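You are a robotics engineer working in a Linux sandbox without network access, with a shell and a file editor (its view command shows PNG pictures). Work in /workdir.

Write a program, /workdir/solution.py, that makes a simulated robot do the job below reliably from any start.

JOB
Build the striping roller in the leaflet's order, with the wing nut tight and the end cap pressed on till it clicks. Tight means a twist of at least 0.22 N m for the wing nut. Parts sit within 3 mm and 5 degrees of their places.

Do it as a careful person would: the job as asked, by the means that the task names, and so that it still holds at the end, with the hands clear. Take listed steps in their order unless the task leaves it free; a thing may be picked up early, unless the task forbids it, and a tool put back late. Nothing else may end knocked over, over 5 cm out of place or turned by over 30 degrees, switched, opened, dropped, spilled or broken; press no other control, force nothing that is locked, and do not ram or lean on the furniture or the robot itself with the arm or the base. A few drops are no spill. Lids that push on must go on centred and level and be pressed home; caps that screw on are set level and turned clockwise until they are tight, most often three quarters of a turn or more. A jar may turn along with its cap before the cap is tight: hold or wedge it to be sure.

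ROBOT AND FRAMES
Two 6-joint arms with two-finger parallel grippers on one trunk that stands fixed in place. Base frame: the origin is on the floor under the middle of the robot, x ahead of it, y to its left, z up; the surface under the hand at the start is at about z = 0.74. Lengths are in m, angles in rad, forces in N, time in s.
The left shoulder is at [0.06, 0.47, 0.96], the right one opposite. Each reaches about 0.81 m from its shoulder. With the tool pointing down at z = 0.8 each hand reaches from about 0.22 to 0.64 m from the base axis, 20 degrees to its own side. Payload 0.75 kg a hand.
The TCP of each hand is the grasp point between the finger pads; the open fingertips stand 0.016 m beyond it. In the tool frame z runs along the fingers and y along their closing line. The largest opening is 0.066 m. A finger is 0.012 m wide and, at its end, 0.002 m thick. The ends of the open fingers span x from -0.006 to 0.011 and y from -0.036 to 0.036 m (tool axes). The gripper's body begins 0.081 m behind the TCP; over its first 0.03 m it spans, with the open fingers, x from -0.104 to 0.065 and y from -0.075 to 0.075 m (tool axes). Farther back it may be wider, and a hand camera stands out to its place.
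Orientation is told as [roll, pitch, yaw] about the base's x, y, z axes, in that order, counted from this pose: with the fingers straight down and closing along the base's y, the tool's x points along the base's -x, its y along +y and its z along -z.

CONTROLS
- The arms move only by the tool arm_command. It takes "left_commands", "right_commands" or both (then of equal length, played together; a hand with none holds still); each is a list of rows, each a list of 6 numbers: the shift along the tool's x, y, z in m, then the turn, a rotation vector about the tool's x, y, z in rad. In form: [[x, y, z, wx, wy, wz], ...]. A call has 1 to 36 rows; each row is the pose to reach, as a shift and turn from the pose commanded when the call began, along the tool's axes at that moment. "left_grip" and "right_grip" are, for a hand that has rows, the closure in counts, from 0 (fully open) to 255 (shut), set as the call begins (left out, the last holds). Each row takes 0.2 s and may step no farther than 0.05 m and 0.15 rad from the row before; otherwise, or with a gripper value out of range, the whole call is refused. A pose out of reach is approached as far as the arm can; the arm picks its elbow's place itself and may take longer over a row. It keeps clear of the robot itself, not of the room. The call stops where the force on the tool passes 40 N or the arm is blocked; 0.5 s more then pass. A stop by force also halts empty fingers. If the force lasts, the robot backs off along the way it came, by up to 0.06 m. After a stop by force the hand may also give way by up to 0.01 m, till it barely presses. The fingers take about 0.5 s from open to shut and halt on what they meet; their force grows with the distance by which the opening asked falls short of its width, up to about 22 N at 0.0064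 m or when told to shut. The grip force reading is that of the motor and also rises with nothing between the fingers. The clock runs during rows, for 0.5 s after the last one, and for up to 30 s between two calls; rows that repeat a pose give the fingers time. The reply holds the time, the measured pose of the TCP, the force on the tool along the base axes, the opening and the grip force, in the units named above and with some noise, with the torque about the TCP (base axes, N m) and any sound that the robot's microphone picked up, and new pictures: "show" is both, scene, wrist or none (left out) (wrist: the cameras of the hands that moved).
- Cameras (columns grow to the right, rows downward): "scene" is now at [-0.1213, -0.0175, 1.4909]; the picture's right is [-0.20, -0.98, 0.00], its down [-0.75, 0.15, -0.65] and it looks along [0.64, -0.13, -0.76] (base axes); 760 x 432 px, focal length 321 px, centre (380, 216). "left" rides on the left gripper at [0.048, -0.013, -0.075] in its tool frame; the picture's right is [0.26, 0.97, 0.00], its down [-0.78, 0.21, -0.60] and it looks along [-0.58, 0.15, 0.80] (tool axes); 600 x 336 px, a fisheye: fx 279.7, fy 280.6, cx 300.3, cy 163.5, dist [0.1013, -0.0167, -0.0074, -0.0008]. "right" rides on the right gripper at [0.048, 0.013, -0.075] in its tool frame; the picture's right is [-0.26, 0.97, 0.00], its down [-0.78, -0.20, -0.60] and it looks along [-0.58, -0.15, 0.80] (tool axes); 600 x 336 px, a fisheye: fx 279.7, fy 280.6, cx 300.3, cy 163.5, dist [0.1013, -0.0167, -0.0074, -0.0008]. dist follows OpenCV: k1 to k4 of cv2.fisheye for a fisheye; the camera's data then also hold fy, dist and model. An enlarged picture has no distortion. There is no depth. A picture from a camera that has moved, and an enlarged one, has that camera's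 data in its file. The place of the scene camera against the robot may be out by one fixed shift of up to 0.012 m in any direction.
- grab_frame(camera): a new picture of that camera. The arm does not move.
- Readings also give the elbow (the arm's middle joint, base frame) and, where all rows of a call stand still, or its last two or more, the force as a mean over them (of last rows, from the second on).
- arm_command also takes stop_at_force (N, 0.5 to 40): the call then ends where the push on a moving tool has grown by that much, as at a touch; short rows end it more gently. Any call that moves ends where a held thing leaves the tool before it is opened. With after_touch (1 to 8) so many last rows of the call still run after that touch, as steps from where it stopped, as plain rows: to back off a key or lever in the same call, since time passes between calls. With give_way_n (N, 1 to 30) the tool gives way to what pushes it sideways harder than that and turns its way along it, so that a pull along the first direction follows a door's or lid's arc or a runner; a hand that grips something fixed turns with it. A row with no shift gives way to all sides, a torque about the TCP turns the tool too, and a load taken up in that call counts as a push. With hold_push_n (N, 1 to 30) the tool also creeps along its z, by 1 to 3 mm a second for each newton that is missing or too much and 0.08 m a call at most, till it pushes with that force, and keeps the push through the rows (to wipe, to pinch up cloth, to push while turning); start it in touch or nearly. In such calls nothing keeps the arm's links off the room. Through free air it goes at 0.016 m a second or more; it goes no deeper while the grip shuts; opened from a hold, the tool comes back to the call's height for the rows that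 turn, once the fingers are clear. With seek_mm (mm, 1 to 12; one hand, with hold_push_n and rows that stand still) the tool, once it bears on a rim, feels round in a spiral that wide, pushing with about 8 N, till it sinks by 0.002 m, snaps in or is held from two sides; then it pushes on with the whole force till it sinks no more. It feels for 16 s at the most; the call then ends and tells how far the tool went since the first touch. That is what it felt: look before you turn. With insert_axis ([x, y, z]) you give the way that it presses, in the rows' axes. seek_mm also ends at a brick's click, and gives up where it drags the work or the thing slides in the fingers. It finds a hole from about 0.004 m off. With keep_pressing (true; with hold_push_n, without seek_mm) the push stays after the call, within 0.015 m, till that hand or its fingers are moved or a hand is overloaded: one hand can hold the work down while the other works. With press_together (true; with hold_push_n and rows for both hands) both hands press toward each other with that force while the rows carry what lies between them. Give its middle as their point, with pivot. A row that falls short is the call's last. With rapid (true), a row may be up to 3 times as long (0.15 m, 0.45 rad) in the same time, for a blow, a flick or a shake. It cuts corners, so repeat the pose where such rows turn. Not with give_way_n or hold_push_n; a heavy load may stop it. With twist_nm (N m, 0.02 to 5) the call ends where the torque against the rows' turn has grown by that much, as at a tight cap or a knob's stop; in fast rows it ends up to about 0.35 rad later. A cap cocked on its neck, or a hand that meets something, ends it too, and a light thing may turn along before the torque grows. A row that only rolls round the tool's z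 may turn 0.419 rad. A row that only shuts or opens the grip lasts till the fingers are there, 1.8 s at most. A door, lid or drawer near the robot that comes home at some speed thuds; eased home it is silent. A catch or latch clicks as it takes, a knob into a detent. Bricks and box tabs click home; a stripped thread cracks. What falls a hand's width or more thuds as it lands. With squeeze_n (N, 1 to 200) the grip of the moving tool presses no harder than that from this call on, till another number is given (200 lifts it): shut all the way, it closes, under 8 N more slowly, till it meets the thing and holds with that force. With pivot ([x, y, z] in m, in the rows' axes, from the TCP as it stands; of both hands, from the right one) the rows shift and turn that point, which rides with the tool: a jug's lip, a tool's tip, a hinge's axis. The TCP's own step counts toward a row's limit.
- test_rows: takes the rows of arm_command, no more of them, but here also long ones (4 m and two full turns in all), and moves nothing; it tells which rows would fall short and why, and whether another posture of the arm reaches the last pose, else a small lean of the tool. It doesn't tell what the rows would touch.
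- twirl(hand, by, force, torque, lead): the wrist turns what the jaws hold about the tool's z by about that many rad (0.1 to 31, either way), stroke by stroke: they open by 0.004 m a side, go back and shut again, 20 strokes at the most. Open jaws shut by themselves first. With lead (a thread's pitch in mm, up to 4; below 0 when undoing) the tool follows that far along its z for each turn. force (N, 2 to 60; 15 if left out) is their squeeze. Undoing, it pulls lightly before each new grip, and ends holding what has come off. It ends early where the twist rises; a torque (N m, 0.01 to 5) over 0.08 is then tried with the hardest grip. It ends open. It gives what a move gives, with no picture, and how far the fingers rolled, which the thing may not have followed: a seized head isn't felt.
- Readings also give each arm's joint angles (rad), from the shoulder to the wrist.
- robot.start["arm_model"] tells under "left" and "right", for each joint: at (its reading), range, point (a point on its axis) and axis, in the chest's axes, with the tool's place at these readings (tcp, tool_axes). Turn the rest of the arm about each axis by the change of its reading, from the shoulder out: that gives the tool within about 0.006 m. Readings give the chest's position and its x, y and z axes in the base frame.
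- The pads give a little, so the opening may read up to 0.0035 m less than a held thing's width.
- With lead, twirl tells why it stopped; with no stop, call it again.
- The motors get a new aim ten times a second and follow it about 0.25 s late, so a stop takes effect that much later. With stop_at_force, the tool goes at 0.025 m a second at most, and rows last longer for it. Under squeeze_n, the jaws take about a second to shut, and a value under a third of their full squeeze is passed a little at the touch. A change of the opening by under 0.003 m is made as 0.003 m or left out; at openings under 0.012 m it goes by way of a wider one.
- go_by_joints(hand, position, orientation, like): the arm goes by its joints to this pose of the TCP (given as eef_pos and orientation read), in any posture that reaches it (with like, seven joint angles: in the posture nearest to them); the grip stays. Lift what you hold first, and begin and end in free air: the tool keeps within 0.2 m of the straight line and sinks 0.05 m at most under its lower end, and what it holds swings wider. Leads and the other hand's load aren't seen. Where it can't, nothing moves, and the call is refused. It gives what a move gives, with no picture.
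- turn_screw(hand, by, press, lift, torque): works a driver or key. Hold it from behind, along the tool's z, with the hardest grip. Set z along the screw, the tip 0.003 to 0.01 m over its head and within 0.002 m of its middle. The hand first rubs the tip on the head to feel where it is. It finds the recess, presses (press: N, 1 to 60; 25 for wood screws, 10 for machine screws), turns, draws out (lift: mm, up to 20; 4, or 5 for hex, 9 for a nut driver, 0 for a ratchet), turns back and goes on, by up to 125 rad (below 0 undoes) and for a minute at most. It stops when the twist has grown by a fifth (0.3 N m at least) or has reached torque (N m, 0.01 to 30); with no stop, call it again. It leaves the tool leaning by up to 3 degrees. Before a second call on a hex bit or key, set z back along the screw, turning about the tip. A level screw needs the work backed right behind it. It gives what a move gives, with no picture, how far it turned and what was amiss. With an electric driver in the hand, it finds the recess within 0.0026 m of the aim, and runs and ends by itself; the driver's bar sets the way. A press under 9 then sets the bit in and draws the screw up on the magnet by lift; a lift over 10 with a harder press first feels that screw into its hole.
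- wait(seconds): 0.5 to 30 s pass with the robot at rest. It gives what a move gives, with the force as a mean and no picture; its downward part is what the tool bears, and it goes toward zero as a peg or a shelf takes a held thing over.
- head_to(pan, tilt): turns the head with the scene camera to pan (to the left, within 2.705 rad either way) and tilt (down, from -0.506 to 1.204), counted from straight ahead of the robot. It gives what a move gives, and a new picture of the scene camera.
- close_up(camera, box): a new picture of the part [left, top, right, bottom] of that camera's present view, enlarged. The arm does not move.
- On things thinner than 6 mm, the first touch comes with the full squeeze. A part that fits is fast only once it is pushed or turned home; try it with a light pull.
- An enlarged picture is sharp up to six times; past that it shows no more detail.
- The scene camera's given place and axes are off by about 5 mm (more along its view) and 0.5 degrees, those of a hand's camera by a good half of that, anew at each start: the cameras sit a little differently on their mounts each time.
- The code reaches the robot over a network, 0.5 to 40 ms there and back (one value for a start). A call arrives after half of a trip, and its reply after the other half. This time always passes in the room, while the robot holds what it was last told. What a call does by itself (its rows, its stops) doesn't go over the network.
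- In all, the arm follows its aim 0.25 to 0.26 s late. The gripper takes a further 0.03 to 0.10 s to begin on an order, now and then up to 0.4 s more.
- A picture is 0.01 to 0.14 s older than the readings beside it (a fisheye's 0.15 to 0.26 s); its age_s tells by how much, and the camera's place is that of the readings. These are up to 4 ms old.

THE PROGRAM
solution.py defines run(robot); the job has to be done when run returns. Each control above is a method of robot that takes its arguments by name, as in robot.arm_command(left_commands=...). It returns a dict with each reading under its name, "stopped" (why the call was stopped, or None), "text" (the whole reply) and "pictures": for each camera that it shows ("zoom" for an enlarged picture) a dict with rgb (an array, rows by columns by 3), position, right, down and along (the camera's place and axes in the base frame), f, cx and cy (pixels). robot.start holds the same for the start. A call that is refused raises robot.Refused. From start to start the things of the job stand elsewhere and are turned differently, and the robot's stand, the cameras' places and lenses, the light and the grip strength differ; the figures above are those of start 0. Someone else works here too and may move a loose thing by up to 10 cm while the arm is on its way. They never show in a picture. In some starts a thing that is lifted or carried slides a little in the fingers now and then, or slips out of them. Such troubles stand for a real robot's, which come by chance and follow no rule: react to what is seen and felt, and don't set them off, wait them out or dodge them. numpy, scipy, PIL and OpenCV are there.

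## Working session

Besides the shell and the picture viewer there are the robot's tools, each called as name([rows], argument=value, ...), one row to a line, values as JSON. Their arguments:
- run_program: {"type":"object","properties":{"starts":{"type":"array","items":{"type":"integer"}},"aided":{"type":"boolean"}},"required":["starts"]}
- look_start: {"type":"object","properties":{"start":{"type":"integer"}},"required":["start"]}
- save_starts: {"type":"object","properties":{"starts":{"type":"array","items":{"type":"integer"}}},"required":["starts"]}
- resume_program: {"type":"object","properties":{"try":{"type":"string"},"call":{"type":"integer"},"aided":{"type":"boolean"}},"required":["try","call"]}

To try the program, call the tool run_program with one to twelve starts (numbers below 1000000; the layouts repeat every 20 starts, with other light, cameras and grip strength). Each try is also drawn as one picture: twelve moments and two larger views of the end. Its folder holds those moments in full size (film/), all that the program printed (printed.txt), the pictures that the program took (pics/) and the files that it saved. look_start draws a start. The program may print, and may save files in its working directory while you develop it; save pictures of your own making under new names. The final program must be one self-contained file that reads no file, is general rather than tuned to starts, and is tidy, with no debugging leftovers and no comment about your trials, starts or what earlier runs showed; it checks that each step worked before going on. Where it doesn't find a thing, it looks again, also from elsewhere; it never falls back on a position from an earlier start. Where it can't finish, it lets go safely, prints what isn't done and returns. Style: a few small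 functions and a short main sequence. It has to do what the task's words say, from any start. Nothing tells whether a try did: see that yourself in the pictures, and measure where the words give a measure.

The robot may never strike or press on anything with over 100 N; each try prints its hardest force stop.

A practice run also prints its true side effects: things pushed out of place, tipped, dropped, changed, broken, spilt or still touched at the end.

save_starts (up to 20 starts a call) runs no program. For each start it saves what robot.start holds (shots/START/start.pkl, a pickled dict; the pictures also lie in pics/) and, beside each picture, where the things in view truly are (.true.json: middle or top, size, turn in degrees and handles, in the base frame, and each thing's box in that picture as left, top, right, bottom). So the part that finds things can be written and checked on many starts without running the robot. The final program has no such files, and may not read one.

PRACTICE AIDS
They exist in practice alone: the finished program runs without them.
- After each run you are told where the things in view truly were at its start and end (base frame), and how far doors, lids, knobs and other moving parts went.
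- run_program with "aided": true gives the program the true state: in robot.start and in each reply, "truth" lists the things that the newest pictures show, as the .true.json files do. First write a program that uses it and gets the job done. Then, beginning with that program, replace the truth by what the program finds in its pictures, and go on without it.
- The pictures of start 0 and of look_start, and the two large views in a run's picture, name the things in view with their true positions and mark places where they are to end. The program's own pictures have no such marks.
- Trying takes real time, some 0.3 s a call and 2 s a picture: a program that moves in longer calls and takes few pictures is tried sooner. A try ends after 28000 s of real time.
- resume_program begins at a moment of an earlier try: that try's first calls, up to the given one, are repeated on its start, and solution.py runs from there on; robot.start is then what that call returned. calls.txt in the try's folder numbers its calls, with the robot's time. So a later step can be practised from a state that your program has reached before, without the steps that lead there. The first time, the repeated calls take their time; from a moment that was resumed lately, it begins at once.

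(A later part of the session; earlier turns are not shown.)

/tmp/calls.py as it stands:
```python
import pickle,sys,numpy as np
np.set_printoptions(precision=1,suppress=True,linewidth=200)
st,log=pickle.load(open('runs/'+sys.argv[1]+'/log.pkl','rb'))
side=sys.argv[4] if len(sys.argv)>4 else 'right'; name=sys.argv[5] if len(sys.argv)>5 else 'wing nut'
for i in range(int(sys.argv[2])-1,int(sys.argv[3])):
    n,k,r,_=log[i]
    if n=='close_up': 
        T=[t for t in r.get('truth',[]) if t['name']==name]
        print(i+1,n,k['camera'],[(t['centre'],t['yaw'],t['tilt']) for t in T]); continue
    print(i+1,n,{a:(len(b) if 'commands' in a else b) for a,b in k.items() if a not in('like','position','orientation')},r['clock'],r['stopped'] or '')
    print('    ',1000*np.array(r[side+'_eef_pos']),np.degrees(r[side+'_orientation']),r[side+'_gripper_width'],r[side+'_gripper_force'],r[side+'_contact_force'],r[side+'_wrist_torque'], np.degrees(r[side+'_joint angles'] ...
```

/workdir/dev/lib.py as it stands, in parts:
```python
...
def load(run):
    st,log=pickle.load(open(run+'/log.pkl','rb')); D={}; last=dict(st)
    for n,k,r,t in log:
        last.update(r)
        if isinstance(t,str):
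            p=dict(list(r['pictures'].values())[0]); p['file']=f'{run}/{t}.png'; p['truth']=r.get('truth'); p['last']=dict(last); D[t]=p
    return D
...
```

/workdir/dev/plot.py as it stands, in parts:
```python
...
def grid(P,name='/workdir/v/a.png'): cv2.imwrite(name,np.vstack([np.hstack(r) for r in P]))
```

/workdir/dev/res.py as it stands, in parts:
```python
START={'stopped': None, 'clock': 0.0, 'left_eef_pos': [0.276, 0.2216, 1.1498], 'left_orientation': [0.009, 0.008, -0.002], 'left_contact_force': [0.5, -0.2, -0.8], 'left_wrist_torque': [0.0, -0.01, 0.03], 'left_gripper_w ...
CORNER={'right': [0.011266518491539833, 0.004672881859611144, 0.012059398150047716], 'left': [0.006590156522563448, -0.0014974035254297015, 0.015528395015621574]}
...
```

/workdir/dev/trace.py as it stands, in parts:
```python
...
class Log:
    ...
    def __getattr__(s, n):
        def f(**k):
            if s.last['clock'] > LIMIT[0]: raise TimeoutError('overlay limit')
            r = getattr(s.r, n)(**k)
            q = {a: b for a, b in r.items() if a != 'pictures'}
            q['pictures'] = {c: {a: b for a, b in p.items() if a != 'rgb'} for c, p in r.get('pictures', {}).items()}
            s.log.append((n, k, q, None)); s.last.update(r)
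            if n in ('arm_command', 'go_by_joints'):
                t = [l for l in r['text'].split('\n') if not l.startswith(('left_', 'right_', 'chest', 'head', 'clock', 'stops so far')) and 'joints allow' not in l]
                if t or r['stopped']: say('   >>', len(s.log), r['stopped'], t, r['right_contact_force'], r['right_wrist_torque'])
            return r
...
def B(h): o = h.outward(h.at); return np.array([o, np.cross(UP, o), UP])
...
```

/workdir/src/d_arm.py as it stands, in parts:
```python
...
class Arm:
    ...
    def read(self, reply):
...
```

```bash
cd /workdir; for s in 68 63; do awk '/POINT tighten/{f=1} /POINT end cap/{f=0} f' runs/045_start$s/log.txt | grep -E "sweep|stroke|see_nut" | sed 's/np.float64//g; s/ f[0-9]* \[[^]]*\]//' | cut -c1-150 | (head -14; echo ...; tail -24); echo; done; for s in 68 66 65; do n=$(grep -m1 start_nut runs/045_start$s/log.txt | sed 's/ *#\([0-9]*\).*/\1/'); python3 /tmp/calls.py 045_start$s $((n-8)) $((n-1)) right "wing nut" | cut -c1-140; done
```

```text
  #1029 t1304 see_nut [0.7, -4.3, 2.1] tip [-0.1, 6.7, 24.0] wings 8 gap 6.9 ([0.605, -0.04, 0.916], 0, 45.0)
  #1030 t1306 sweep 0 -> 0 0.066 [0.7, 1.4, 1.9] [-0.13, 0.15, -0.01]
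  #1031 t1306 see_nut [-0.5, 0.2, 0.7] tip [0.4, -2.4, 13.0] wings 8 gap 7.3 ([0.605, -0.04, 0.916], 0, 45.0)
  #1032 t1308 sweep 0 -> -25 0.066 [-8.0, -9.1, -0.1] [0.14, -0.09, 0.12]
  #1033 t1308 see_nut [-4.3, -4.6, -5.3] tip [5.0, 8.9, 19.9] wings 8 gap 6.9 ([0.605, -0.04, 0.916], 0, 45.0)
  #1034 t1310 sweep -25 -> -38 0.066 [3.7, 3.6, 1.1] [-0.06, 0.15, -0.13]
  #1035 t1310 see_nut [-2.6, 0.2, -3.7] tip [3.5, 2.3, 16.9] wings 9 gap 7.0 ([0.605, -0.04, 0.916], 0, 45.0)
  #1036 t1312 sweep -38 -> 25 0.066 [-9.8, -5.2, -0.6] [-0.05, -0.21, -0.09]
  #1037 t1312 see_nut [3.8, 7.7, 9.2] tip [-4.0, -11.0, 6.0] wings 9 gap 7.1 ([0.605, -0.04, 0.916], 0, 45.0)
  #1038 t1314 sweep 25 -> 38 0.066 [-12.9, -6.2, -0.9] [0.0, -0.18, -0.15]
  #1039 t1314 see_nut [-0.9, 3.3, 2.7] tip [0.8, -6.9, 11.0] wings 9 gap 6.9 ([0.605, -0.04, 0.916], 0, 45.0)
  #1040 t1316 sweep 38 -> 38 0.066 [1.8, 1.0, 2.4] [-0.15, 0.12, 0.11]
  #1041 t1316 see_nut [-0.1, -1.2, -2.1] tip [-0.9, 2.3, 3.5] wings 8 gap 6.9 ([0.605, -0.04, 0.916], 0, 45.0)
  #1042 t1317 sweep 38 -> 23 0.066 [12.0, 6.5, -2.4] [-0.01, 0.18, 0.13]
...
  #1197 t1663 sweep -38 -> 38 0.0655 [-12.8, -6.0, -0.2] [0.02, -0.17, -0.17]
  #1198 t1663 see_nut [-0.1, -0.4, 0.4] tip [0.4, -3.0, 2.9] wings -38 gap 0.5 ([0.606, -0.039, 0.909], 0, 176.0)
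  #1199 t1666 sweep 38 -> -23 0.0655 [-7.8, -7.7, 1.3] [0.21, -0.09, 0.14]
  #1200 t1666 see_nut [0.7, -0.6, 0.9] tip [-0.8, 5.6, 4.4] wings -41 gap -0.1 ([0.606, -0.039, 0.909], 0, 176.0)
  #1201 t1668 sweep -23 -> -24 0.0158 [-8.1, -7.3, 1.4] [0.27, -0.09, 0.15]
  #1203 t1671 sweep -24 -> -31 0.0156 [-9.2, -9.7, 1.3] [0.06, 0.02, 0.14]
  #1205 t1674 sweep -31 -> -38 0.0156 [-9.0, -9.2, 1.0] [-0.02, -0.21, 0.17]
  #1206 t1676 stroke True ((-38.0), (0.2049783508280025))
  #1207 t1680 sweep -38 -> 38 0.066 [-10.9, -5.7, 0.2] [-0.04, -0.14, -0.17]
  #1208 t1680 see_nut [1.1, 0.8, -1.0] tip [-1.2, -3.8, 4.8] wings -55 gap -0.1 ([0.606, -0.039, 0.909], 0, 160.0)
  #1209 t1684 sweep 38 -> -10 0.0406 [-3.6, -3.5, 2.2] [-0.15, 0.2, -0.02]
  #1211 t1687 sweep -10 -> -17 0.0406 [-4.2, -6.5, 1.8] [0.08, -0.04, 0.14]
  #1213 t1690 sweep -17 -> -24 0.0406 [-8.5, -8.1, 2.2] [0.09, -0.07, 0.16]
  #1215 t1693 sweep -24 -> -31 0.0406 [-8.7, -9.7, 2.9] [-0.02, -0.03, 0.2]
  #1217 t1696 sweep -31 -> -38 0.0406 [-7.8, -8.9, 1.2] [0.0, -0.02, 0.2]
  #1218 t1698 stroke True ((-38.0), (0.1500940200894554))
  #1219 t1702 sweep -38 -> 38 0.0655 [-12.9, -4.8, 0.5] [-0.02, -0.16, -0.14]
  #1220 t1702 see_nut [-0.3, 0.5, 0.1] tip [1.1, -4.0, 2.6] wings 49 gap -0.3 ([0.606, -0.039, 0.908], 0, 85.0)
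  #1221 t1705 sweep 38 -> -10 0.0156 [-9.9, -8.5, 0.5] [0.18, 0.08, 0.08]
  #1223 t1708 sweep -10 -> -17 0.0156 [-8.3, -8.1, -0.2] [0.25, -0.01, 0.25]
  #1225 t1711 sweep -17 -> -24 0.0156 [-8.2, -8.3, 1.5] [0.13, 0.01, 0.28]
  #1227 t1714 sweep -24 -> -31 0.0156 [-6.7, -7.4, 1.0] [0.22, -0.03, 0.33]
  #1229 t1717 sweep -31 -> -38 0.0156 [-8.7, -10.5, 1.4] [0.19, 0.05, 0.41]
  #1230 t1719 stroke True ((-38.0), (0.3107735921760053))

  #1072 t1326 see_nut [0.3, -0.2, 1.2] tip [0.5, 4.0, 24.0] wings 40 gap 7.0 ([0.605, -0.04, 0.916], 0, 74.0)
  #1073 t1328 sweep 0 -> 0 0.066 [-7.9, -7.5, -0.7] [0.17, -0.13, 0.02]
  #1074 t1328 see_nut [1.6, -2.6, 2.0] tip [-0.7, 5.5, 12.7] wings 39 gap 7.1 ([0.605, -0.04, 0.916], 0, 74.0)
  #1075 t1330 sweep 0 -> -25 0.066 [-8.4, -9.0, -0.6] [0.21, -0.04, 0.18]
  #1076 t1330 see_nut [0.4, -3.0, 7.6] tip [0.5, 7.1, 6.7] wings 39 gap 7.0 ([0.605, -0.04, 0.916], 0, 74.0)
  #1077 t1331 sweep -25 -> -38 0.066 [0.4, -1.6, 1.3] [0.13, -0.03, 0.17]
  #1078 t1331 see_nut [-2.6, -2.1, 0.3] tip [5.9, 8.3, 19.2] wings 39 gap 7.0 ([0.605, -0.04, 0.916], 0, 74.0)
  #1079 t1334 sweep -38 -> 25 0.066 [-9.0, -4.8, -0.1] [0.02, -0.11, -0.08]
  #1080 t1334 see_nut [-3.4, 6.8, -4.2] tip [5.0, -8.1, 19.3] wings 41 gap 7.1 ([0.605, -0.04, 0.916], 0, 74.0)
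  #1081 t1336 sweep 25 -> 38 0.066 [-3.2, -1.5, 0.9] [-0.09, 0.0, 0.03]
  #1082 t1336 see_nut [0.0, -0.8, -0.9] tip [1.1, -1.5, 15.2] wings 40 gap 7.1 ([0.605, -0.04, 0.916], 0, 74.0)
  #1083 t1338 sweep 38 -> 38 0.066 [16.4, 9.6, -1.1] [-0.11, 0.1, 0.12]
  #1084 t1338 see_nut [1.2, 0.5, 0.3] tip [-1.5, -0.3, 3.8] wings 40 gap 7.0 ([0.605, -0.04, 0.916], 0, 74.0)
  #1085 t1342 sweep 38 -> -38 0.017 [-9.0, -11.5, 0.2] [0.23, -0.04, 0.18]
...
  #1248 t1687 sweep -38 -> -10 0.066 [10.2, 10.6, -2.3] [-0.19, 0.05, -0.11]
  #1249 t1687 see_nut [-0.9, 0.5, -2.4] tip [0.5, -3.8, 8.1] wings -14 gap -0.2 ([0.605, -0.039, 0.909], 0, -159.0)
  #1250 t1689 sweep -10 -> 1 0.066 [9.1, 7.9, -2.9] [0.01, -0.05, 0.05]
  #1251 t1689 see_nut [-1.1, 2.8, -0.8] tip [0.6, -5.5, 3.8] wings -13 gap -0.2 ([0.605, -0.039, 0.909], 0, -159.0)
  #1252 t1691 sweep 1 -> -10 0.0163 [-8.0, -9.3, 0.6] [0.19, -0.06, 0.14]
  #1254 t1694 sweep -10 -> -17 0.016 [-8.4, -9.3, 1.8] [0.13, -0.01, 0.17]
  #1256 t1697 sweep -17 -> -24 0.016 [-7.0, -8.7, -0.2] [0.06, -0.19, 0.15]
  #1258 t1700 sweep -24 -> -31 0.016 [-8.2, -9.7, 1.1] [0.1, -0.14, 0.2]
  #1260 t1703 sweep -31 -> -38 0.016 [-7.2, -9.8, 0.7] [0.03, 0.03, 0.23]
  #1261 t1705 stroke True ((-38.0), (0.15312695045766783))
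  #1262 t1709 sweep -38 -> 38 0.066 [-12.5, -6.4, -0.1] [0.04, -0.16, -0.11]
  #1263 t1709 see_nut [2.4, -0.7, 1.9] tip [-2.2, -3.4, 1.6] wings -62 gap -0.4 ([0.606, -0.04, 0.908], 0, 159.0)
  #1264 t1713 sweep 38 -> -10 0.0405 [-9.1, -10.4, -0.2] [0.14, -0.06, 0.14]
  #1266 t1716 sweep -10 -> -17 0.0405 [-7.6, -8.7, -0.9] [0.13, -0.05, 0.18]
  #1268 t1719 sweep -17 -> -24 0.0405 [-9.1, -10.1, -0.3] [0.21, 0.0, 0.18]
  #1270 t1722 sweep -24 -> -31 0.0405 [-9.3, -10.6, -2.0] [0.15, -0.05, 0.23]
  #1272 t1725 sweep -31 -> -38 0.0405 [-9.2, -11.7, -1.1] [0.21, -0.01, 0.24]
  #1273 t1727 stroke True ((-38.0), (0.18928802694046173))
  #1274 t1730 sweep -38 -> 38 0.0656 [-12.5, -7.7, -0.1] [0.01, -0.19, -0.12]
  #1275 t1730 see_nut [0.7, -1.4, -0.6] tip [-0.7, -2.3, 5.3] wings 53 gap -0.4 ([0.606, -0.039, 0.908], 0, 86.0)
  #1276 t1734 sweep 38 -> -10 0.016 [-8.6, -10.4, 0.9] [0.23, 0.03, 0.45]
  #1278 t1737 sweep -10 -> -17 0.016 [-8.3, -10.1, 1.1] [0.28, 0.04, 0.52]
  #1280 t1740 sweep -17 -> -24 0.016 [-6.0, -10.2, 1.4] [0.27, 0.09, 0.67]
  #1281 t1742 stroke True ((-24.0), (0.4512617638835691))

1013 arm_command {'right_commands': 1} 1283.8 
     [607.9 -54.  948.5] [  3.8 -44.1  31.4] 0.0168 31.0 [1.0, -0.2, 1.4] [-0.07, 0.14, -0.01] [37.3 44.1  0.  54.  -0.4 37.7  4.5]
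1014 arm_command {'right_commands': 5} 1285.3 
     [606.9 -53.6 936.6] [  3.9 -44.1  31.7] 0.0168 31.2 [-4.4, -3.9, 2.0] [0.02, -0.03, 0.06] [37.3 44.5  0.  55.6  0.  35.7  4. ]
1015 close_up right [([0.604, -0.038, 0.927], 42.0, 0)]
1016 close_up left [([0.604, -0.038, 0.927], 42.0, 0)]
1017 arm_command {'right_commands': 4} 1286.9 
     [605.6 -53.5 928.3] [  3.8 -44.2  31.8] 0.0168 31.3 [-2.6, -3.0, 1.3] [0.05, -0.05, -0.01] [37.4 44.6  0.  57.   0.  34.1  3.9]
1018 arm_command {'right_commands': 12} 1289.8 
     [609.8 -55.  934.1] [  4.2 -46.   66.2] 0.0158 31.0 [-11.6, -4.2, 2.9] [0.0, -0.2, -0.3] [ 28.8  53.8   0.   39.4  36.7  55.7 -51.8]
1019 close_up right [([0.606, -0.04, 0.916], 45.0, 1)]
1020 arm_command {'right_grip': 0, 'right_commands': 4} 1291.4 
     [612.  -59.7 927.7] [  3.5 -45.4  67.2] 0.066 0.1 [-1.2, -1.4, 1.8] [-0.01, 0.03, 0.01] [ 28.4  54.2   0.   39.5  36.5  55.9 -52.9]
1096 arm_command {'right_commands': 1} 1339.8 
     [602.2 -47.  948.9] [  6.6 -45.6  29. ] 0.0164 33.2 [1.2, 1.5, 2.0] [-0.15, 0.14, -0.01] [37.9 43.1  0.  56.5  0.4 34.4  5.9]
1097 arm_command {'right_commands': 5} 1341.3 
     [602.6 -47.  940.6] [  6.7 -45.8  28.9] 0.0164 33.6 [1.2, 0.0, 2.4] [-0.14, 0.06, 0.0] [37.9 43.4  0.  57.8  0.4 32.6  5.8]
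1098 close_up right [([0.604, -0.039, 0.929], 50.0, 1)]
1099 close_up left [([0.604, -0.039, 0.929], 50.0, 1)]
1100 arm_command {'right_commands': 3} 1342.7 
     [602.9 -47.1 930.4] [  6.6 -45.9  28.8] 0.0164 32.7 [2.4, 1.8, 3.4] [-0.11, 0.15, -0.01] [37.9 44.   0.  58.7  0.2 31.1  6.1]
1101 arm_command {'right_commands': 12} 1345.7 
     [607.1 -49.5 930.1] [  6.2 -48.3  59. ] 0.0164 33.4 [-11.1, -5.3, 1.3] [-0.05, -0.15, -0.14] [ 30.   50.1   0.   48.3  38.6  46.6 -50.1
1102 close_up right [([0.605, -0.04, 0.916], 54.0, 1)]
1103 arm_command {'right_grip': 0, 'right_commands': 4} 1347.4 
     [607.5 -50.3 929.1] [  6.1 -47.9  59.3] 0.0659 0.1 [-12.6, -6.6, -0.8] [0.09, -0.1, -0.11] [ 29.9  50.3   0.   48.1  38.4  47.1 -50.1]
935 close_up left [([0.605, -0.039, 0.938], 57.0, 1)]
936 arm_command {'right_commands': 5} 1172.4 
     [602.5 -44.5 931.3] [  0.9 -43.9  36.9] 0.0161 25.8 [2.0, 1.9, 2.3] [-0.11, 0.11, -0.03] [38.1 45.4  0.  54.8  0.2 35.9  0.7]
937 close_up right [([0.605, -0.04, 0.924], 57.0, 1)]
938 close_up left [([0.605, -0.04, 0.924], 57.0, 1)]
939 arm_command {'right_commands': 2} 1173.7 
     [602.1 -44.7 925.9] [  0.9 -43.9  36.9] 0.0161 26.3 [-2.7, -0.5, 2.2] [0.05, -0.12, 0.03] [38.1 45.6  0.  55.4  0.2 35.2  0.7]
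940 arm_command {'right_commands': 12} 1176.6 
     [603.5 -45.7 923.8] [  2.  -43.6  57.1] 0.0168 25.9 [-11.5, -6.0, -0.4] [0.02, -0.2, -0.21] [ 32.7  49.5   0.   48.4  26.5  45.  -37.9]
941 close_up right [([0.605, -0.04, 0.916], 60.0, 1)]
942 arm_command {'right_grip': 0, 'right_commands': 4} 1179.2 
     [603.7 -45.7 923.7] [  1.9 -43.6  57.2] 0.0655 0.1 [2.9, 1.4, 1.0] [-0.04, 0.1, 0.07] [ 32.7  49.5   0.   48.3  26.5  45.1 -37.9]
```

```bash
cd /workdir; for s in 73 74 70 68; do awk '/POINT wing nut/{f=1} /start_nut/{f=0} f' runs/045_start$s/log.txt | grep -E "choose|check_load|put|HITCH|gauge" | cut -c1-170; echo; done; ls; ls dev; ls /tmp/*.md /workdir/*.md /workdir/*.txt 2>/dev/null
```

```text
  #776 t985 choose f247 [] wing nut left [0.4917 0.1351] 0.76 room 28.2 tilt 5 1
  #789 t1006 check_load f251 [0.65] 0.0165 [-1.1, -5.5, 3.6] ([0.489, 0.127, 0.807], 4, -145.0)
  #801 t1026 put f252 [] [3.6, -0.7, -2.0]
  #804 t1033 choose f252 [] wing nut right [0.3686 0.0079] 0.67 room 79.9 tilt 45 1
  #816 t1050 check_load f256 [0.69] 0.0157 [3.8, 0.4, 1.4] ([0.367, -0.003, 0.81], 0, 34.0)
  #819 t1055 check_load f257 [0.66] 0.0157 [3.6, 0.1, 1.4] ([0.609, -0.037, 0.964], 0, 14.0)
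  #824 t1060 gauge f259 [0.67, 0.82, 0.67] e [0.4, -1.4] gap 11.9 lean [-0.8, 0.2] ([0.603, -0.038, 0.948], 2, 14.0)
  #834 t1070 gauge f262 [0.67, 0.73, 0.57] e [0.5, -1.4] gap 1.9 lean [-1.1, 0.3] ([0.603, -0.038, 0.938], 2, 14.0)
  #845 t1082 gauge f265 [0.64, 0.71, 0.58] e [1.6, 0.2] gap -6.4 lean [-6.2, 1.3] ([0.604, -0.039, 0.929], 2, 14.0)

  #784 t966 choose f272 [] wing nut left [0.5076 0.1311] 0.76 room 31.1 tilt 5 1
  #798 t987 check_load f276 [0.61] 0.0169 [-0.8, -5.0, 4.0] ([0.49, 0.127, 0.811], 2, -135.0)
  #809 t1007 put f277 [] [3.9, 1.7, 1.9]
  #812 t1014 choose f277 [] wing nut right [0.3825 0.0079] 0.67 room 75.3 tilt 45 1
  #824 t1031 check_load f281 [0.74] 0.0168 [0.1, 0.1, -0.1] ([0.367, 0.008, 0.812], 1, 54.0)
  #827 t1036 check_load f282 [0.69] 0.0168 [-0.5, -0.0, 0.0] ([0.606, -0.037, 0.964], 1, 34.0)
  #832 t1041 gauge f284 [0.67, 0.89, 0.76] e [1.6, 0.8] gap 10.8 lean [-2.4, 0.1] ([0.604, -0.041, 0.947], 2, 34.0)
  #835 t1043 gauge f287 [0.67, 0.89, 0.77] e [-0.2, -0.9] gap 7.9 lean [0.2, -0.1] ([0.604, -0.038, 0.944], 0, 34.0)
  #843 t1052 gauge f290 [0.69, 0.87, 0.7] e [-4.8, 1.1] gap -0.3 lean [1.1, 0.2] ([0.608, -0.038, 0.936], 1, 34.0)
  #848 t1057 gauge f293 [0.7, 0.9, 0.77] e [0.9, 1.3] gap 3.2 lean [-0.3, -0.1] ([0.604, -0.04, 0.939], 0, 34.0)
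  #856 t1066 gauge f296 [0.7, 0.84, 0.71] e [0.0, -0.6] gap -4.8 lean [-1.2, 0.3] ([0.603, -0.038, 0.931], 0, 34.0)

  #1047 t1231 choose f349 [] wing nut left [0.4937 0.1311] 0.7 room 28.2 tilt 5 1
  #1060 t1252 check_load f353 [0.65] 0.0172 [-0.2, -4.7, 1.6] ([0.489, 0.126, 0.812], 4, -135.0)
  #1071 t1272 put f354 [] [5.2, -2.7, 3.9]
  #1074 t1279 choose f354 [] wing nut right [0.3726 0.0139] 0.6 room 70.5 tilt 45 1
  #1088 t1302 check_load f359 [0.69] 0.0168 [0.1, 0.5, 0.4] ([0.369, 0.01, 0.812], 2, 64.0)
  #1091 t1307 check_load f360 [0.7] 0.0168 [-0.3, 0.7, 0.6] ([0.608, -0.037, 0.966], 1, 46.0)
  #1096 t1312 gauge f362 [0.71, 0.86, 0.68] e [2.6, -3.5] gap 11.3 lean [-2.9, 0.3] ([0.6, -0.038, 0.947], 3, 44.0)
  #1099 t1313 gauge f365 [0.69, 0.86, 0.74] e [-0.1, 0.4] gap 6.4 lean [1.1, -0.3] ([0.605, -0.04, 0.942], 1, 44.0)
  #1105 t1320 gauge f368 [0.69, 0.84, 0.66] e [-1.0, 1.7] gap -0.3 lean [1.8, 0.7] ([0.605, -0.04, 0.936], 2, 45.0)
  #1113 t1328 gauge f371 [0.69, 0.84, 0.7] e [0.5, -0.4] gap 1.6 lean [0.0, 0.5] ([0.604, -0.039, 0.937], 1, 45.0)
  #1119 t1336 gauge f374 [0.72, 0.81, 0.69] e [-0.3, 0.2] gap -7.4 lean [1.0, 0.6] ([0.605, -0.04, 0.928], 1, 45.0)

  #949 t1185 choose f298 [] wing nut left [0.4818 0.1311] 0.81 room 28.0 tilt 5 1
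  #962 t1206 check_load f302 [0.62] 0.0168 [0.4, -4.1, 0.9] ([0.486, 0.128, 0.812], 7, -135.0)
  #973 t1226 put f303 [] [4.3, -1.4, 2.2]
  #976 t1233 choose f303 [] wing nut right [0.3686 0.006 ] 0.68 room 72.9 tilt 45 1
  #990 t1257 check_load f308 [0.69] 0.0168 [0.4, 0.2, 1.3] ([0.38, 0.002, 0.811], 1, 62.0)
  #993 t1262 check_load f309 [0.71] 0.0168 [0.3, 0.6, 1.4] ([0.616, -0.039, 0.963], 2, 42.0)
  #998 t1267 gauge f311 [0.68, 0.79, 0.71] e [1.7, -1.1] gap 12.7 lean [1.3, -0.5] ([0.602, -0.039, 0.948], 0, 41.0)
  #1007 t1275 gauge f314 [0.69, 0.82, 0.65] e [1.2, -1.0] gap 2.0 lean [1.2, -0.6] ([0.603, -0.039, 0.937], 0, 41.0)
  #1016 t1285 gauge f317 [0.68, 0.84, 0.7] e [-0.6, -0.1] gap -8.8 lean [0.4, -0.2] ([0.604, -0.038, 0.927], 0, 42.0)

build.sh
dev
pics
runs
shots
solution.py
src
start0
v
arm2.py
arm3.py
b.sh
base.py
e1.py
e10.py
e11.py
e12.py
e13.py
e14.py
e15.py
e2.py
e3.py
e4.py
e5.py
e6.py
e7.py
e8.py
e9.py
fits.py
fv.py
hand.py
jq.py
kin.py
lib.py
mkres.py
mont.py
nut.py
plot.py
res.py
resume.py
strokes.py
t1.py
t2.py
trace.py
vis.py
```

```bash
cd /workdir; cat > /tmp/tw.py <<'E'
import pickle,glob,re,numpy as np,sys
np.set_printoptions(precision=2,suppress=True,linewidth=220)
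import matplotlib; matplotlib.use('Agg'); import matplotlib.pyplot as plt
fig,ax=plt.subplots(1,3,figsize=(18,7))
for f in sorted(glob.glob('/workdir/runs/%s_start*/log.txt'%(sys.argv[1] if len(sys.argv)>1 else '04[125]'))):
    st,log=pickle.load(open(f.replace('.txt','.pkl'),'rb')); L=open(f).read().split('\n')
    K=[int(re.match(r'\s+#(\d+)',x)[1]) for x in L if ' stroke ' in x and 'True' in x]
    S=[x for x in L if 'see_nut' in x and 'HITCH' not in x]
    if len(K)<2: continue
    phase=float(S[0].split(',')[-1].strip(' )'))
    def steps(n):
        out=[]; i=n-1
        while log[i][0]=='wait':
            out.append((np.degrees(log[i][2]['right_orientation'][2]),log[i-1][2]['right_wrist_torque'][2],log[i][2]['right_wrist_torque'][2])); i-=2
        return np.array(out[::-1])
    end=[t for r in log[K[-1]:] for t in r[2].get('truth',[]) if t['name']=='wing nut']
    if not end: continue
    fin=end[0]['yaw']; past=(phase-fin+60)%180-60
    A=steps(K[-1]); B=np.vstack([s for s in (steps(k) for k in K[:-1]) if len(s)])
    ang=past-(A[:,0]-A[-1,0])
    print(f.split('/')[-2],'phase',phase,'past %.0f'%past,'free move %.2f rest %.2f'%(np.median(B[:,1]),np.median(B[:,2])),'ang',ang.round(),'move',A[:,1],'rest',A[:,2])
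    ax[0].plot(ang,A[:,1]-np.median(B[:,1]),'.-'); ax[1].plot(ang,A[:,2]-np.median(B[:,2]),'.-'); ax[2].plot(ang,A[:,2],'.-')
for a,t in zip(ax,('move - free','rest - free','rest')): a.grid(); a.set_title(t)
plt.tight_layout(); plt.savefig('/tmp/tw.png',dpi=75)
E
python3 /tmp/tw.py; grep -n "twist_nm" dev/*.py | head; cat dev/strokes.py | head -30
```

```text
import sys,re
L=open(sys.argv[1]+'/log.txt').read().split('\n'); a=int(sys.argv[2]); b=int(sys.argv[3]); k=0; cur=''
for l in L:
    m=re.search(r'#(\d+) t(\d+) see_nut f\d+ \[([\d.]+).*tip (\[.*?\]) wings (\S+) gap (\S+) (.*)',l)
    if m: cur=f'#{m[1]} t{m[2]} s{m[3]} tip{m[4]} w{m[5]} g{m[6]} {m[7]}'; continue
    m=re.search(r'sweep f\d+ \[\] (\S+) -> (\S+) (\S+) (.*)',l)
    if m and float(m[3])<0.06:
        k+=1
        if a<=k<b: print(k,cur,'|',m[1],m[3],m[4])
    elif '>>' in l and a<=k<b: print('     ',cur,'|',re.sub(r"\['.*'\]",'',l)[:75],l[-42:])
    elif ('HITCH' in l and 'sweep' not in l or 'recover' in l) and a<=k<b: print(l[:150])Traceback (most recent call last):
  File "/tmp/tw.py", line 3, in <module>
    import matplotlib; matplotlib.use('Agg'); import matplotlib.pyplot as plt
    ^^^^^^^^^^^^^^^^^
ModuleNotFoundError: No module named 'matplotlib'
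```

```bash
cd /workdir; sed -i '/matplotlib/d; /^fig,ax/d; /ax\[0\]/d; /^for a,t in zip(ax/d; /^plt/d' /tmp/tw.py; python3 /tmp/tw.py; grep -l "twist_nm" dev/*.py
```

```text
041_start30 phase 78.0 past 32 free move 0.14 rest 0.15 ang [25. 32.] move [0.44 0.6 ] rest [0.31 0.41]
041_start31 phase 77.0 past 50 free move 0.13 rest 0.12 ang [24. 30. 37. 43. 50.] move [0.28 0.38 0.48 0.53 0.68] rest [0.04 0.28 0.25 0.33 0.42]
041_start32 phase 78.0 past 37 free move 0.14 rest 0.13 ang [24. 31. 37.] move [0.4  0.42 0.49] rest [0.2  0.29 0.43]
041_start35 phase 77.0 past 45 free move 0.12 rest 0.10 ang [25. 32. 38. 45.] move [0.28 0.4  0.4  0.55] rest [0.16 0.16 0.23 0.4 ]
041_start36 phase 78.0 past 42 free move 0.14 rest 0.14 ang [22. 29. 35. 42.] move [0.29 0.43 0.54 0.55] rest [0.17 0.23 0.31 0.44]
041_start37 phase 93.0 past 51 free move 0.11 rest 0.12 ang [38. 44. 51.] move [0.23 0.51 0.65] rest [0.11 0.29 0.42]
041_start38 phase 78.0 past 51 free move 0.11 rest 0.10 ang [24. 31. 38. 45. 51.] move [0.25 0.35 0.5  0.63 0.65] rest [0.17 0.14 0.19 0.37 0.44]
041_start39 phase 79.0 past 47 free move 0.16 rest 0.14 ang [27. 34. 40. 47.] move [0.37 0.42 0.56 0.62] rest [0.19 0.27 0.34 0.4 ]
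041_start40 phase 80.0 past 43 free move 0.12 rest 0.11 ang [25. 31. 37. 43.] move [0.27 0.44 0.5  0.65] rest [0.13 0.18 0.3  0.4 ]
042_start33 phase 52.0 past 26 free move 0.12 rest 0.12 ang [-1.  6. 13. 19. 26.] move [0.14 0.25 0.31 0.38 0.48] rest [0.05 0.19 0.21 0.27 0.33]
042_start34 phase 74.0 past 42 free move 0.15 rest 0.14 ang [22. 29. 35. 42.] move [0.43 0.51 0.63 0.74] rest [0.23 0.3  0.38 0.5 ]
042_start41 phase 57.0 past 28 free move 0.12 rest 0.11 ang [ 3.  9. 16. 22. 28.] move [0.06 0.2  0.23 0.31 0.39] rest [0.1  0.14 0.14 0.17 0.27]
042_start42 phase 76.0 past 36 free move 0.16 rest 0.15 ang [23. 29. 36.] move [0.44 0.54 0.67] rest [0.25 0.35 0.39]
042_start44 phase 75.0 past 44 free move 0.16 rest 0.13 ang [25. 31. 38. 44.] move [0.32 0.54 0.71 0.79] rest [0.26 0.33 0.4  0.55]
042_start45 phase 78.0 past 37 free move 0.12 rest 0.11 ang [24. 31. 37.] move [0.55 0.41 0.86] rest [0.35 0.37 0.56]
042_start46 phase 78.0 past 36 free move 0.12 rest 0.12 ang [23. 30. 36.] move [0.41 0.59 0.74] rest [0.28 0.35 0.47]
042_start47 phase 80.0 past 39 free move 0.15 rest 0.15 ang [26. 32. 39.] move [0.41 0.53 0.63] rest [0.23 0.32 0.4 ]
042_start48 phase 82.0 past 47 free move 0.17 rest 0.15 ang [28. 33. 40. 47.] move [0.42 0.52 0.56 0.78] rest [0.21 0.24 0.35 0.59]
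042_start49 phase 80.0 past 47 free move 0.11 rest 0.10 ang [27. 34. 41. 47.] move [0.26 0.53 0.63 0.74] rest [0.23 0.32 0.36 0.49]
042_start50 phase 77.0 past 40 free move 0.15 rest 0.13 ang [27. 34. 40.] move [0.48 0.58 0.71] rest [0.15 0.35 0.43]
045_start63 phase 74.0 past 36 free move 0.18 rest 0.15 ang [23. 29. 36.] move [0.45 0.52 0.67] rest [0.24 0.31 0.46]
045_start64 phase 75.0 past 32 free move 0.16 rest 0.17 ang [26. 32.] move [0.41 0.57] rest [0.14 0.41]
045_start65 phase 60.0 past 34 free move 0.12 rest 0.11 ang [ 7. 13. 21. 27. 34.] move [0.19 0.26 0.36 0.47 0.55] rest [0.11 0.15 0.21 0.25 0.34]
045_start66 phase 54.0 past 29 free move 0.13 rest 0.12 ang [ 3.  9. 16. 23. 29.] move [0.08 0.26 0.32 0.43 0.46] rest [-0.02  0.19  0.2   0.31  0.35]
045_start67 phase 80.0 past 39 free move 0.15 rest 0.13 ang [26. 32. 39.] move [0.41 0.57 0.63] rest [0.21 0.35 0.4 ]
045_start68 phase 45.0 past 21 free move 0.16 rest 0.14 ang [-5.  1.  8. 15. 21.] move [0.08 0.25 0.28 0.33 0.41] rest [0.07 0.15 0.19 0.21 0.31]
045_start69 phase 69.0 past 36 free move 0.10 rest 0.09 ang [17. 24. 30. 36.] move [0.25 0.36 0.45 0.56] rest [0.09 0.17 0.27 0.4 ]
045_start70 phase 48.0 past 25 free move 0.14 rest 0.13 ang [-2.  5. 12. 18. 25.] move [0.15 0.24 0.29 0.39 0.47] rest [0.08 0.17 0.16 0.29 0.31]
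045_start71 phase 78.0 past 38 free move 0.13 rest 0.13 ang [25. 31. 38.] move [0.43 0.55 0.59] rest [0.27 0.32 0.45]
045_start72 phase 61.0 past 34 free move 0.12 rest 0.10 ang [ 6. 13. 20. 27. 34.] move [0.16 0.3  0.4  0.49 0.61] rest [0.11 0.18 0.24 0.27 0.31]
045_start73 phase 50.0 past 24 free move 0.14 rest 0.10 ang [-2.  4. 11. 18. 24.] move [0.07 0.21 0.29 0.35 0.42] rest [0.07 0.13 0.24 0.28 0.3 ]
045_start74 phase 56.0 past 32 free move 0.14 rest 0.14 ang [ 6. 13. 19. 26. 32.] move [0.18 0.31 0.45 0.52 0.62] rest [0.05 0.2  0.3  0.38 0.46]
```

```bash
cd /workdir; for s in 64 70; do echo == $s; awk '/POINT end cap/{f=1} f' runs/045_start$s/log.txt | sed 's/ f[0-9]* \[\]//' | cut -c1-190; done
```

```text
== 64
POINT end cap #1505 t1973
  #1506 t1973 choose end cap right [0.431  0.0832] 0.93 room 69.9 tilt 45 0
  #1509 t1979 first_look f674 [0.87] [-11.0, -3.7, -15.4] [-0.0741  0.0984  0.9924]
  #1520 t1990 check_load f678 [0.74] 0.0144 [-2.6, 0.2, 2.2] ([0.431, 0.071, 0.811], 0, -134.0)
  #1520 t1990 pick f674  [0.67, 0.57, 0.87, 0.89, 0.9, 0.89, 0.74]
  #1524 t1996 check_load f679 [0.72] 0.0144 [-2.9, 0.3, 2.2] ([0.604, -0.038, 0.962], 1, -149.0)
  #1526 t1999 axle_in f680 [0.79] [0.4, 0.5, -0.2]
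  #1529 t2001 gauge f681 [0.68, 0.7, 0.49] e [4.8, -4.3] gap 18.4 lean [4.9, 0.1] ([0.598, -0.039, 0.953], 1, -149.0)
  #1532 t2002 gauge f684 [0.68, 0.85, 0.54] e [1.3, -0.2] gap 6.9 lean [-4.5, -0.2] ([0.605, -0.039, 0.941], 5, -148.0)
  #1539 t2012 gauge HITCH the end cap cannot be made out over the axle fits 687 [0.67, 0.92, 0.62]
  #1544 t2019 recover left
  #1549 t2028 recover right
  #1551 t2031 depth_on_axle 10.2 16.6 ([0.605, -0.039, 0.927], 0, -148.0)
  #1563 t2050 grip_again 0.0148 [0.5, 2.3, 4.2]
  #1564 t2052 push [ 0. -1. -5.] [ 0.6015 -0.0309  0.9322] 0.0148 [0.2, -0.2, 9.0]
  #1565 t2053 push [ 1. -1. -7.] [ 0.6016 -0.0311  0.9323] 0.0148 [-5.4, -3.9, 8.6]
  #1566 t2054 push [  1.  -1. -10.] [ 0.6016 -0.0312  0.9319] 0.0148 [4.3, 3.3, 13.1]
  #1567 t2056 push [  1.  -1. -12.] [ 0.6017 -0.031   0.9317] 0.0148 [-2.6, -1.5, 13.1]
  #1568 t2057 push [  1.  -2. -15.] [ 0.6019 -0.0313  0.9314] 0.0148 [5.4, 4.8, 16.4]
  #1569 t2058 push [  1.  -2. -17.] [ 0.6019 -0.0315  0.9309] 0.0148 [-0.3, 0.1, 17.9]
  #1570 t2059 push [  2.  -2. -20.] [ 0.602  -0.0315  0.9308] 0.0148 [0.7, 0.3, 19.9]
  #1571 t2061 push [  2.  -3. -22.] [ 0.6019 -0.0316  0.9309] 0.0148 [6.1, 4.0, 22.1]
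  #1572 t2062 push [  2.  -3. -25.] [ 0.6017 -0.0316  0.9308] 0.0148 [1.9, 0.7, 24.2]
  #1573 t2063 push [  2.  -3. -27.] [ 0.6014 -0.0319  0.9307] 0.0144 [-1.8, -1.5, 23.7]
  #1574 t2065 push [  2.  -4. -30.] [ 0.6008 -0.0316  0.9305] 0.0144 [3.1, 2.8, 27.5]
  #1575 t2067 push [ 0. -0. -0.] [ 0.6016 -0.0316  0.9305] 0.0144 [3.6, 2.9, 6.0]
  #1575 t2067 press False ([0.606, -0.041, 0.926], 7, -140.0)
   >> 1576 None ['heard: snap'] [-5.1, -4.1, 0.9] [0.05, -0.16, 0.0]
  #1579 t2072 depth_on_axle 11.5 16.6 ([0.605, -0.04, 0.926], 0, -140.0)
== 70
POINT end cap #1324 t1729
  #1325 t1729 choose end cap right [0.4369 0.0753] 0.88 room 74.3 tilt 45 0
  #1328 t1734 first_look f645 [0.88] [-1.9, 2.1, 0.4] [-0.0415  0.0272  0.9988]
  #1339 t1746 check_load f649 [0.76] 0.0144 [-1.3, 0.6, 2.3] ([0.434, 0.068, 0.81], 1, -135.0)
  #1339 t1746 pick f645  [0.58, 0.36, 0.88, 0.88, 0.9, 0.88, 0.76]
  #1342 t1750 check_load f650 [0.74] 0.0144 [-1.2, 0.7, 2.4] ([0.609, -0.04, 0.965], 1, -151.0)
  #1344 t1754 axle_in f651 [0.58] [-0.6, 0.5, -3.1]
  #1347 t1755 gauge f652 [0.68, 0.88, 0.74] e [3.4, -0.3] gap 15.4 lean [-4.1, 0.5] ([0.602, -0.04, 0.95], 4, -151.0)
  #1350 t1757 gauge f655 [0.69, 0.87, 0.67] e [-0.5, 0.0] gap 9.5 lean [-3.8, 0.1] ([0.605, -0.038, 0.944], 0, -151.0)
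  #1353 t1758 gauge f658 [0.73, 0.8, 0.77] e [-0.8, 1.1] gap 11.2 lean [1.2, -0.1] ([0.605, -0.039, 0.942], 4, -151.0)
  #1360 t1763 gauge f661 [0.72, 0.69, 0.7] e [-1.2, 0.0] gap 2.2 lean [10.0, -0.8] ([0.604, -0.04, 0.933], 4, -151.0)
  #1369 t1771 gauge f664 [0.74, 0.59, 0.72] e [-5.2, 0.6] gap -4.3 lean [6.1, -0.4] ([0.604, -0.04, 0.928], 4, -151.0)
  #1375 t1777 gauge f667 [0.73, 0.72, 0.78] e [5.0, 1.6] gap 3.3 lean [1.7, -0.2] ([0.6, -0.043, 0.935], 4, -151.0)
  #1389 t1793 gauge f670 [0.76, 0.72, 0.79] e [0.2, -0.2] gap 2.0 lean [2.8, -0.5] ([0.603, -0.039, 0.933], 3, -151.0)
  #1400 t1803 gauge f673 [0.74, 0.76, 0.81] e [-0.4, -2.5] gap 4.5 lean [6.2, -0.5] ([0.605, -0.038, 0.935], 5, -151.0)
  #1410 t1810 gauge f676 [0.73, 0.76, 0.84] e [-0.7, -4.4] gap -1.8 lean [1.3, -0.2] ([0.607, -0.04, 0.928], 5, -151.0)
  #1426 t1822 gauge f679 [0.73, 0.64, 0.7] e [-4.8, -3.6] gap -4.4 lean [3.5, -0.3] ([0.607, -0.041, 0.928], 3, -151.0)
  #1437 t1831 gauge f682 [0.76, 0.59, 0.67] e [5.0, 2.8] gap 5.2 lean [1.5, -0.4] ([0.605, -0.047, 0.935], 4, -152.0)
  #1442 t1834 gauge f685 [0.76, 0.45, 0.73] e [-2.0, 6.6] gap 4.0 lean [4.6, -0.6] ([0.608, -0.042, 0.936], 4, -152.0)
  #1452 t1842 gauge f688 [0.72, 0.66, 0.69] e [-1.1, -0.6] gap 3.2 lean [10.2, -1.0] ([0.602, -0.038, 0.934], 4, -151.0)
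  #1468 t1854 gauge f691 [0.75, 0.65, 0.76] e [0.7, -2.8] gap 4.5 lean [5.4, -0.8] ([0.604, -0.038, 0.935], 5, -151.0)
  #1473 t1857 gauge f694 [0.74, 0.7, 0.77] e [-0.9, -4.5] gap -1.5 lean [1.2, -0.1] ([0.607, -0.039, 0.928], 4, -152.0)
  #1490 t1871 gauge f697 [0.73, 0.5, 0.68] e [-0.6, -4.1] gap 1.2 lean [9.0, -0.6] ([0.607, -0.041, 0.93], 3, -152.0)
  #1508 t1887 gauge f700 [0.72, 0.52, 0.72] e [1.2, 0.4] gap 0.3 lean [1.9, 0.2] ([0.606, -0.042, 0.931], 3, -152.0)
  #1523 t1902 gauge f703 [0.75, 0.7, 0.7] e [-2.8, 4.1] gap 4.0 lean [3.0, -0.5] ([0.607, -0.041, 0.935], 4, -152.0)
  #1541 t1920 recover left
  #1556 t1939 put [0.3, 3.0, -1.1]
  #1558 t1945 recover right
  #1573 t1964 find_axle f706 [0.47, 0.56, 0.46, 0.44, 0.46, 0.56] left [10.0, -7.8, 1.6] [-0.0117 -0.0152  0.9998]
  #1589 t1981 find_axle HITCH the axle was not found fits 712 [0.53, 0.45, 0.44, 0.49]
  #1591 t1984 choose end cap right [0.4409 0.0773] 0.88 room 72.7 tilt 45 0
  #1594 t1990 first_look f716 [0.87] [-2.7, 1.4, -0.6] [-0.0428  0.0257  0.9988]
  #1605 t2002 check_load f720 [0.75] 0.0144 [-1.0, 0.6, 2.6] ([0.436, 0.069, 0.809], 0, -135.0)
  #1605 t2002 pick f716  [0.44, 0.49, 0.87, 0.89, 0.88, 0.87, 0.75]
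  #1608 t2006 check_load f721 [0.74] 0.0144 [-1.3, 0.8, 2.5] ([0.61, -0.036, 0.961], 0, -151.0)
  #1610 t2010 axle_in f722 [0.79] [-0.5, 0.5, -1.9]
  #1613 t2011 gauge f723 [0.76, 0.81, 0.82] e [1.3, -2.7] gap 10.1 lean [-3.7, 0.4] ([0.602, -0.038, 0.944], 4, -151.0)
  #1616 t2013 gauge f726 [0.7, 0.88, 0.55] e [1.3, 0.9] gap 7.0 lean [-6.5, 0.4] ([0.604, -0.041, 0.941], 1, -151.0)
  #1619 t2014 gauge f729 [0.76, 0.81, 0.71] e [-1.0, -0.0] gap 7.2 lean [6.7, -0.4] ([0.604, -0.04, 0.941], 6, -151.0)
  #1622 t2016 gauge f732 [0.67, 0.9, 0.53] e [1.8, -1.9] gap 8.4 lean [-5.8, 0.1] ([0.602, -0.039, 0.942], 1, -151.0)
  #1625 t2017 gauge HITCH the end cap cannot be made out over the axle fits 735 [0.75, 0.78, 0.62]
  #1630 t2025 recover left
  #1644 t2043 put [1.4, 0.2, -0.1]
  #1646 t2049 recover right
  #1656 t2060 find_axle HITCH the axle was not found fits 738 [0.62, 0.47, 0.32]
  #1664 t2070 find_axle HITCH the axle was not found fits 741 [0.36]
  #1667 t2077 choose end cap right [0.4429 0.0753] 0.91 room 70.7 tilt 45 0
  #1670 t2082 first_look f742 [0.88] [-1.8, 3.7, 0.6] [-0.0433  0.0237  0.9988]
  #1680 t2092 check_load f746 [0.8] 0.0144 [-0.3, 1.1, 4.2] ([0.439, 0.071, 0.81], 0, -135.0)
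  #1680 t2092 pick f742  [0.32, 0.36, 0.88, 0.86, 0.89, 0.88, 0.8]
  #1683 t2097 check_load f747 [0.79] 0.0144 [-0.3, 1.1, 4.2] ([0.612, -0.038, 0.96], 1, -152.0)
  #1685 t2100 axle_in f748 [0.75] [-0.3, -0.2, -0.4]
  #1688 t2102 gauge f749 [0.76, 0.88, 0.84] e [-0.1, -0.7] gap 13.0 lean [-6.2, 0.6] ([0.604, -0.038, 0.947], 5, -152.0)
  #1691 t2103 gauge f752 [0.76, 0.86, 0.85] e [-0.3, -0.3] gap 7.1 lean [-0.9, 0.1] ([0.604, -0.039, 0.941], 1, -152.0)
  #1700 t2110 gauge f755 [0.76, 0.82, 0.9] e [-0.7, -0.1] gap -7.5 lean [1.0, -0.3] ([0.605, -0.039, 0.928], 2, -152.0)
  #1701 t2112 push [ 0. -0. -5.] [ 0.5991 -0.0365  0.9435] 0.0144 [-4.8, -3.8, 7.8]
  #1702 t2113 push [ 0. -0. -7.] [ 0.5987 -0.0366  0.9434] 0.0144 [-5.9, -5.3, 9.9]
  #1703 t2114 push [  0.  -0. -10.] [ 0.5989 -0.0365  0.9433] 0.0144 [-1.1, -0.9, 11.5]
  #1704 t2116 push [  0.  -1. -12.] [ 0.5989 -0.0365  0.9432] 0.0144 [3.4, 2.5, 15.8]
  #1705 t2117 push [  0.  -1. -15.] [ 0.5989 -0.0365  0.9431] 0.0144 [1.6, 1.3, 16.0]
  #1706 t2118 push [  0.  -1. -17.] [ 0.599  -0.0367  0.943 ] 0.0144 [0.2, -0.7, 17.9]
  #1707 t2120 push [  0.  -1. -20.] [ 0.5991 -0.0368  0.9429] 0.0144 [-1.0, -0.5, 19.6]
   >> 1708 None ['heard: snap'] [1.0, 0.9, 19.4] [0.07, -0.1, 0.06]
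  #1708 t2121 push [  0.  -1. -22.] [ 0.599  -0.0369  0.9422] 0.0144 [1.0, 0.9, 19.4]
  #1709 t2124 push [ 0. -0. -0.] [ 0.5986 -0.0368  0.9426] 0.0144 [-5.5, -4.4, 1.7]
  #1709 t2124 press True ([0.604, -0.039, 0.926], 1, -152.0)
  #1713 t2128 depth_on_axle 9.5 16.6 ([0.604, -0.039, 0.926], 0, -152.0)
```

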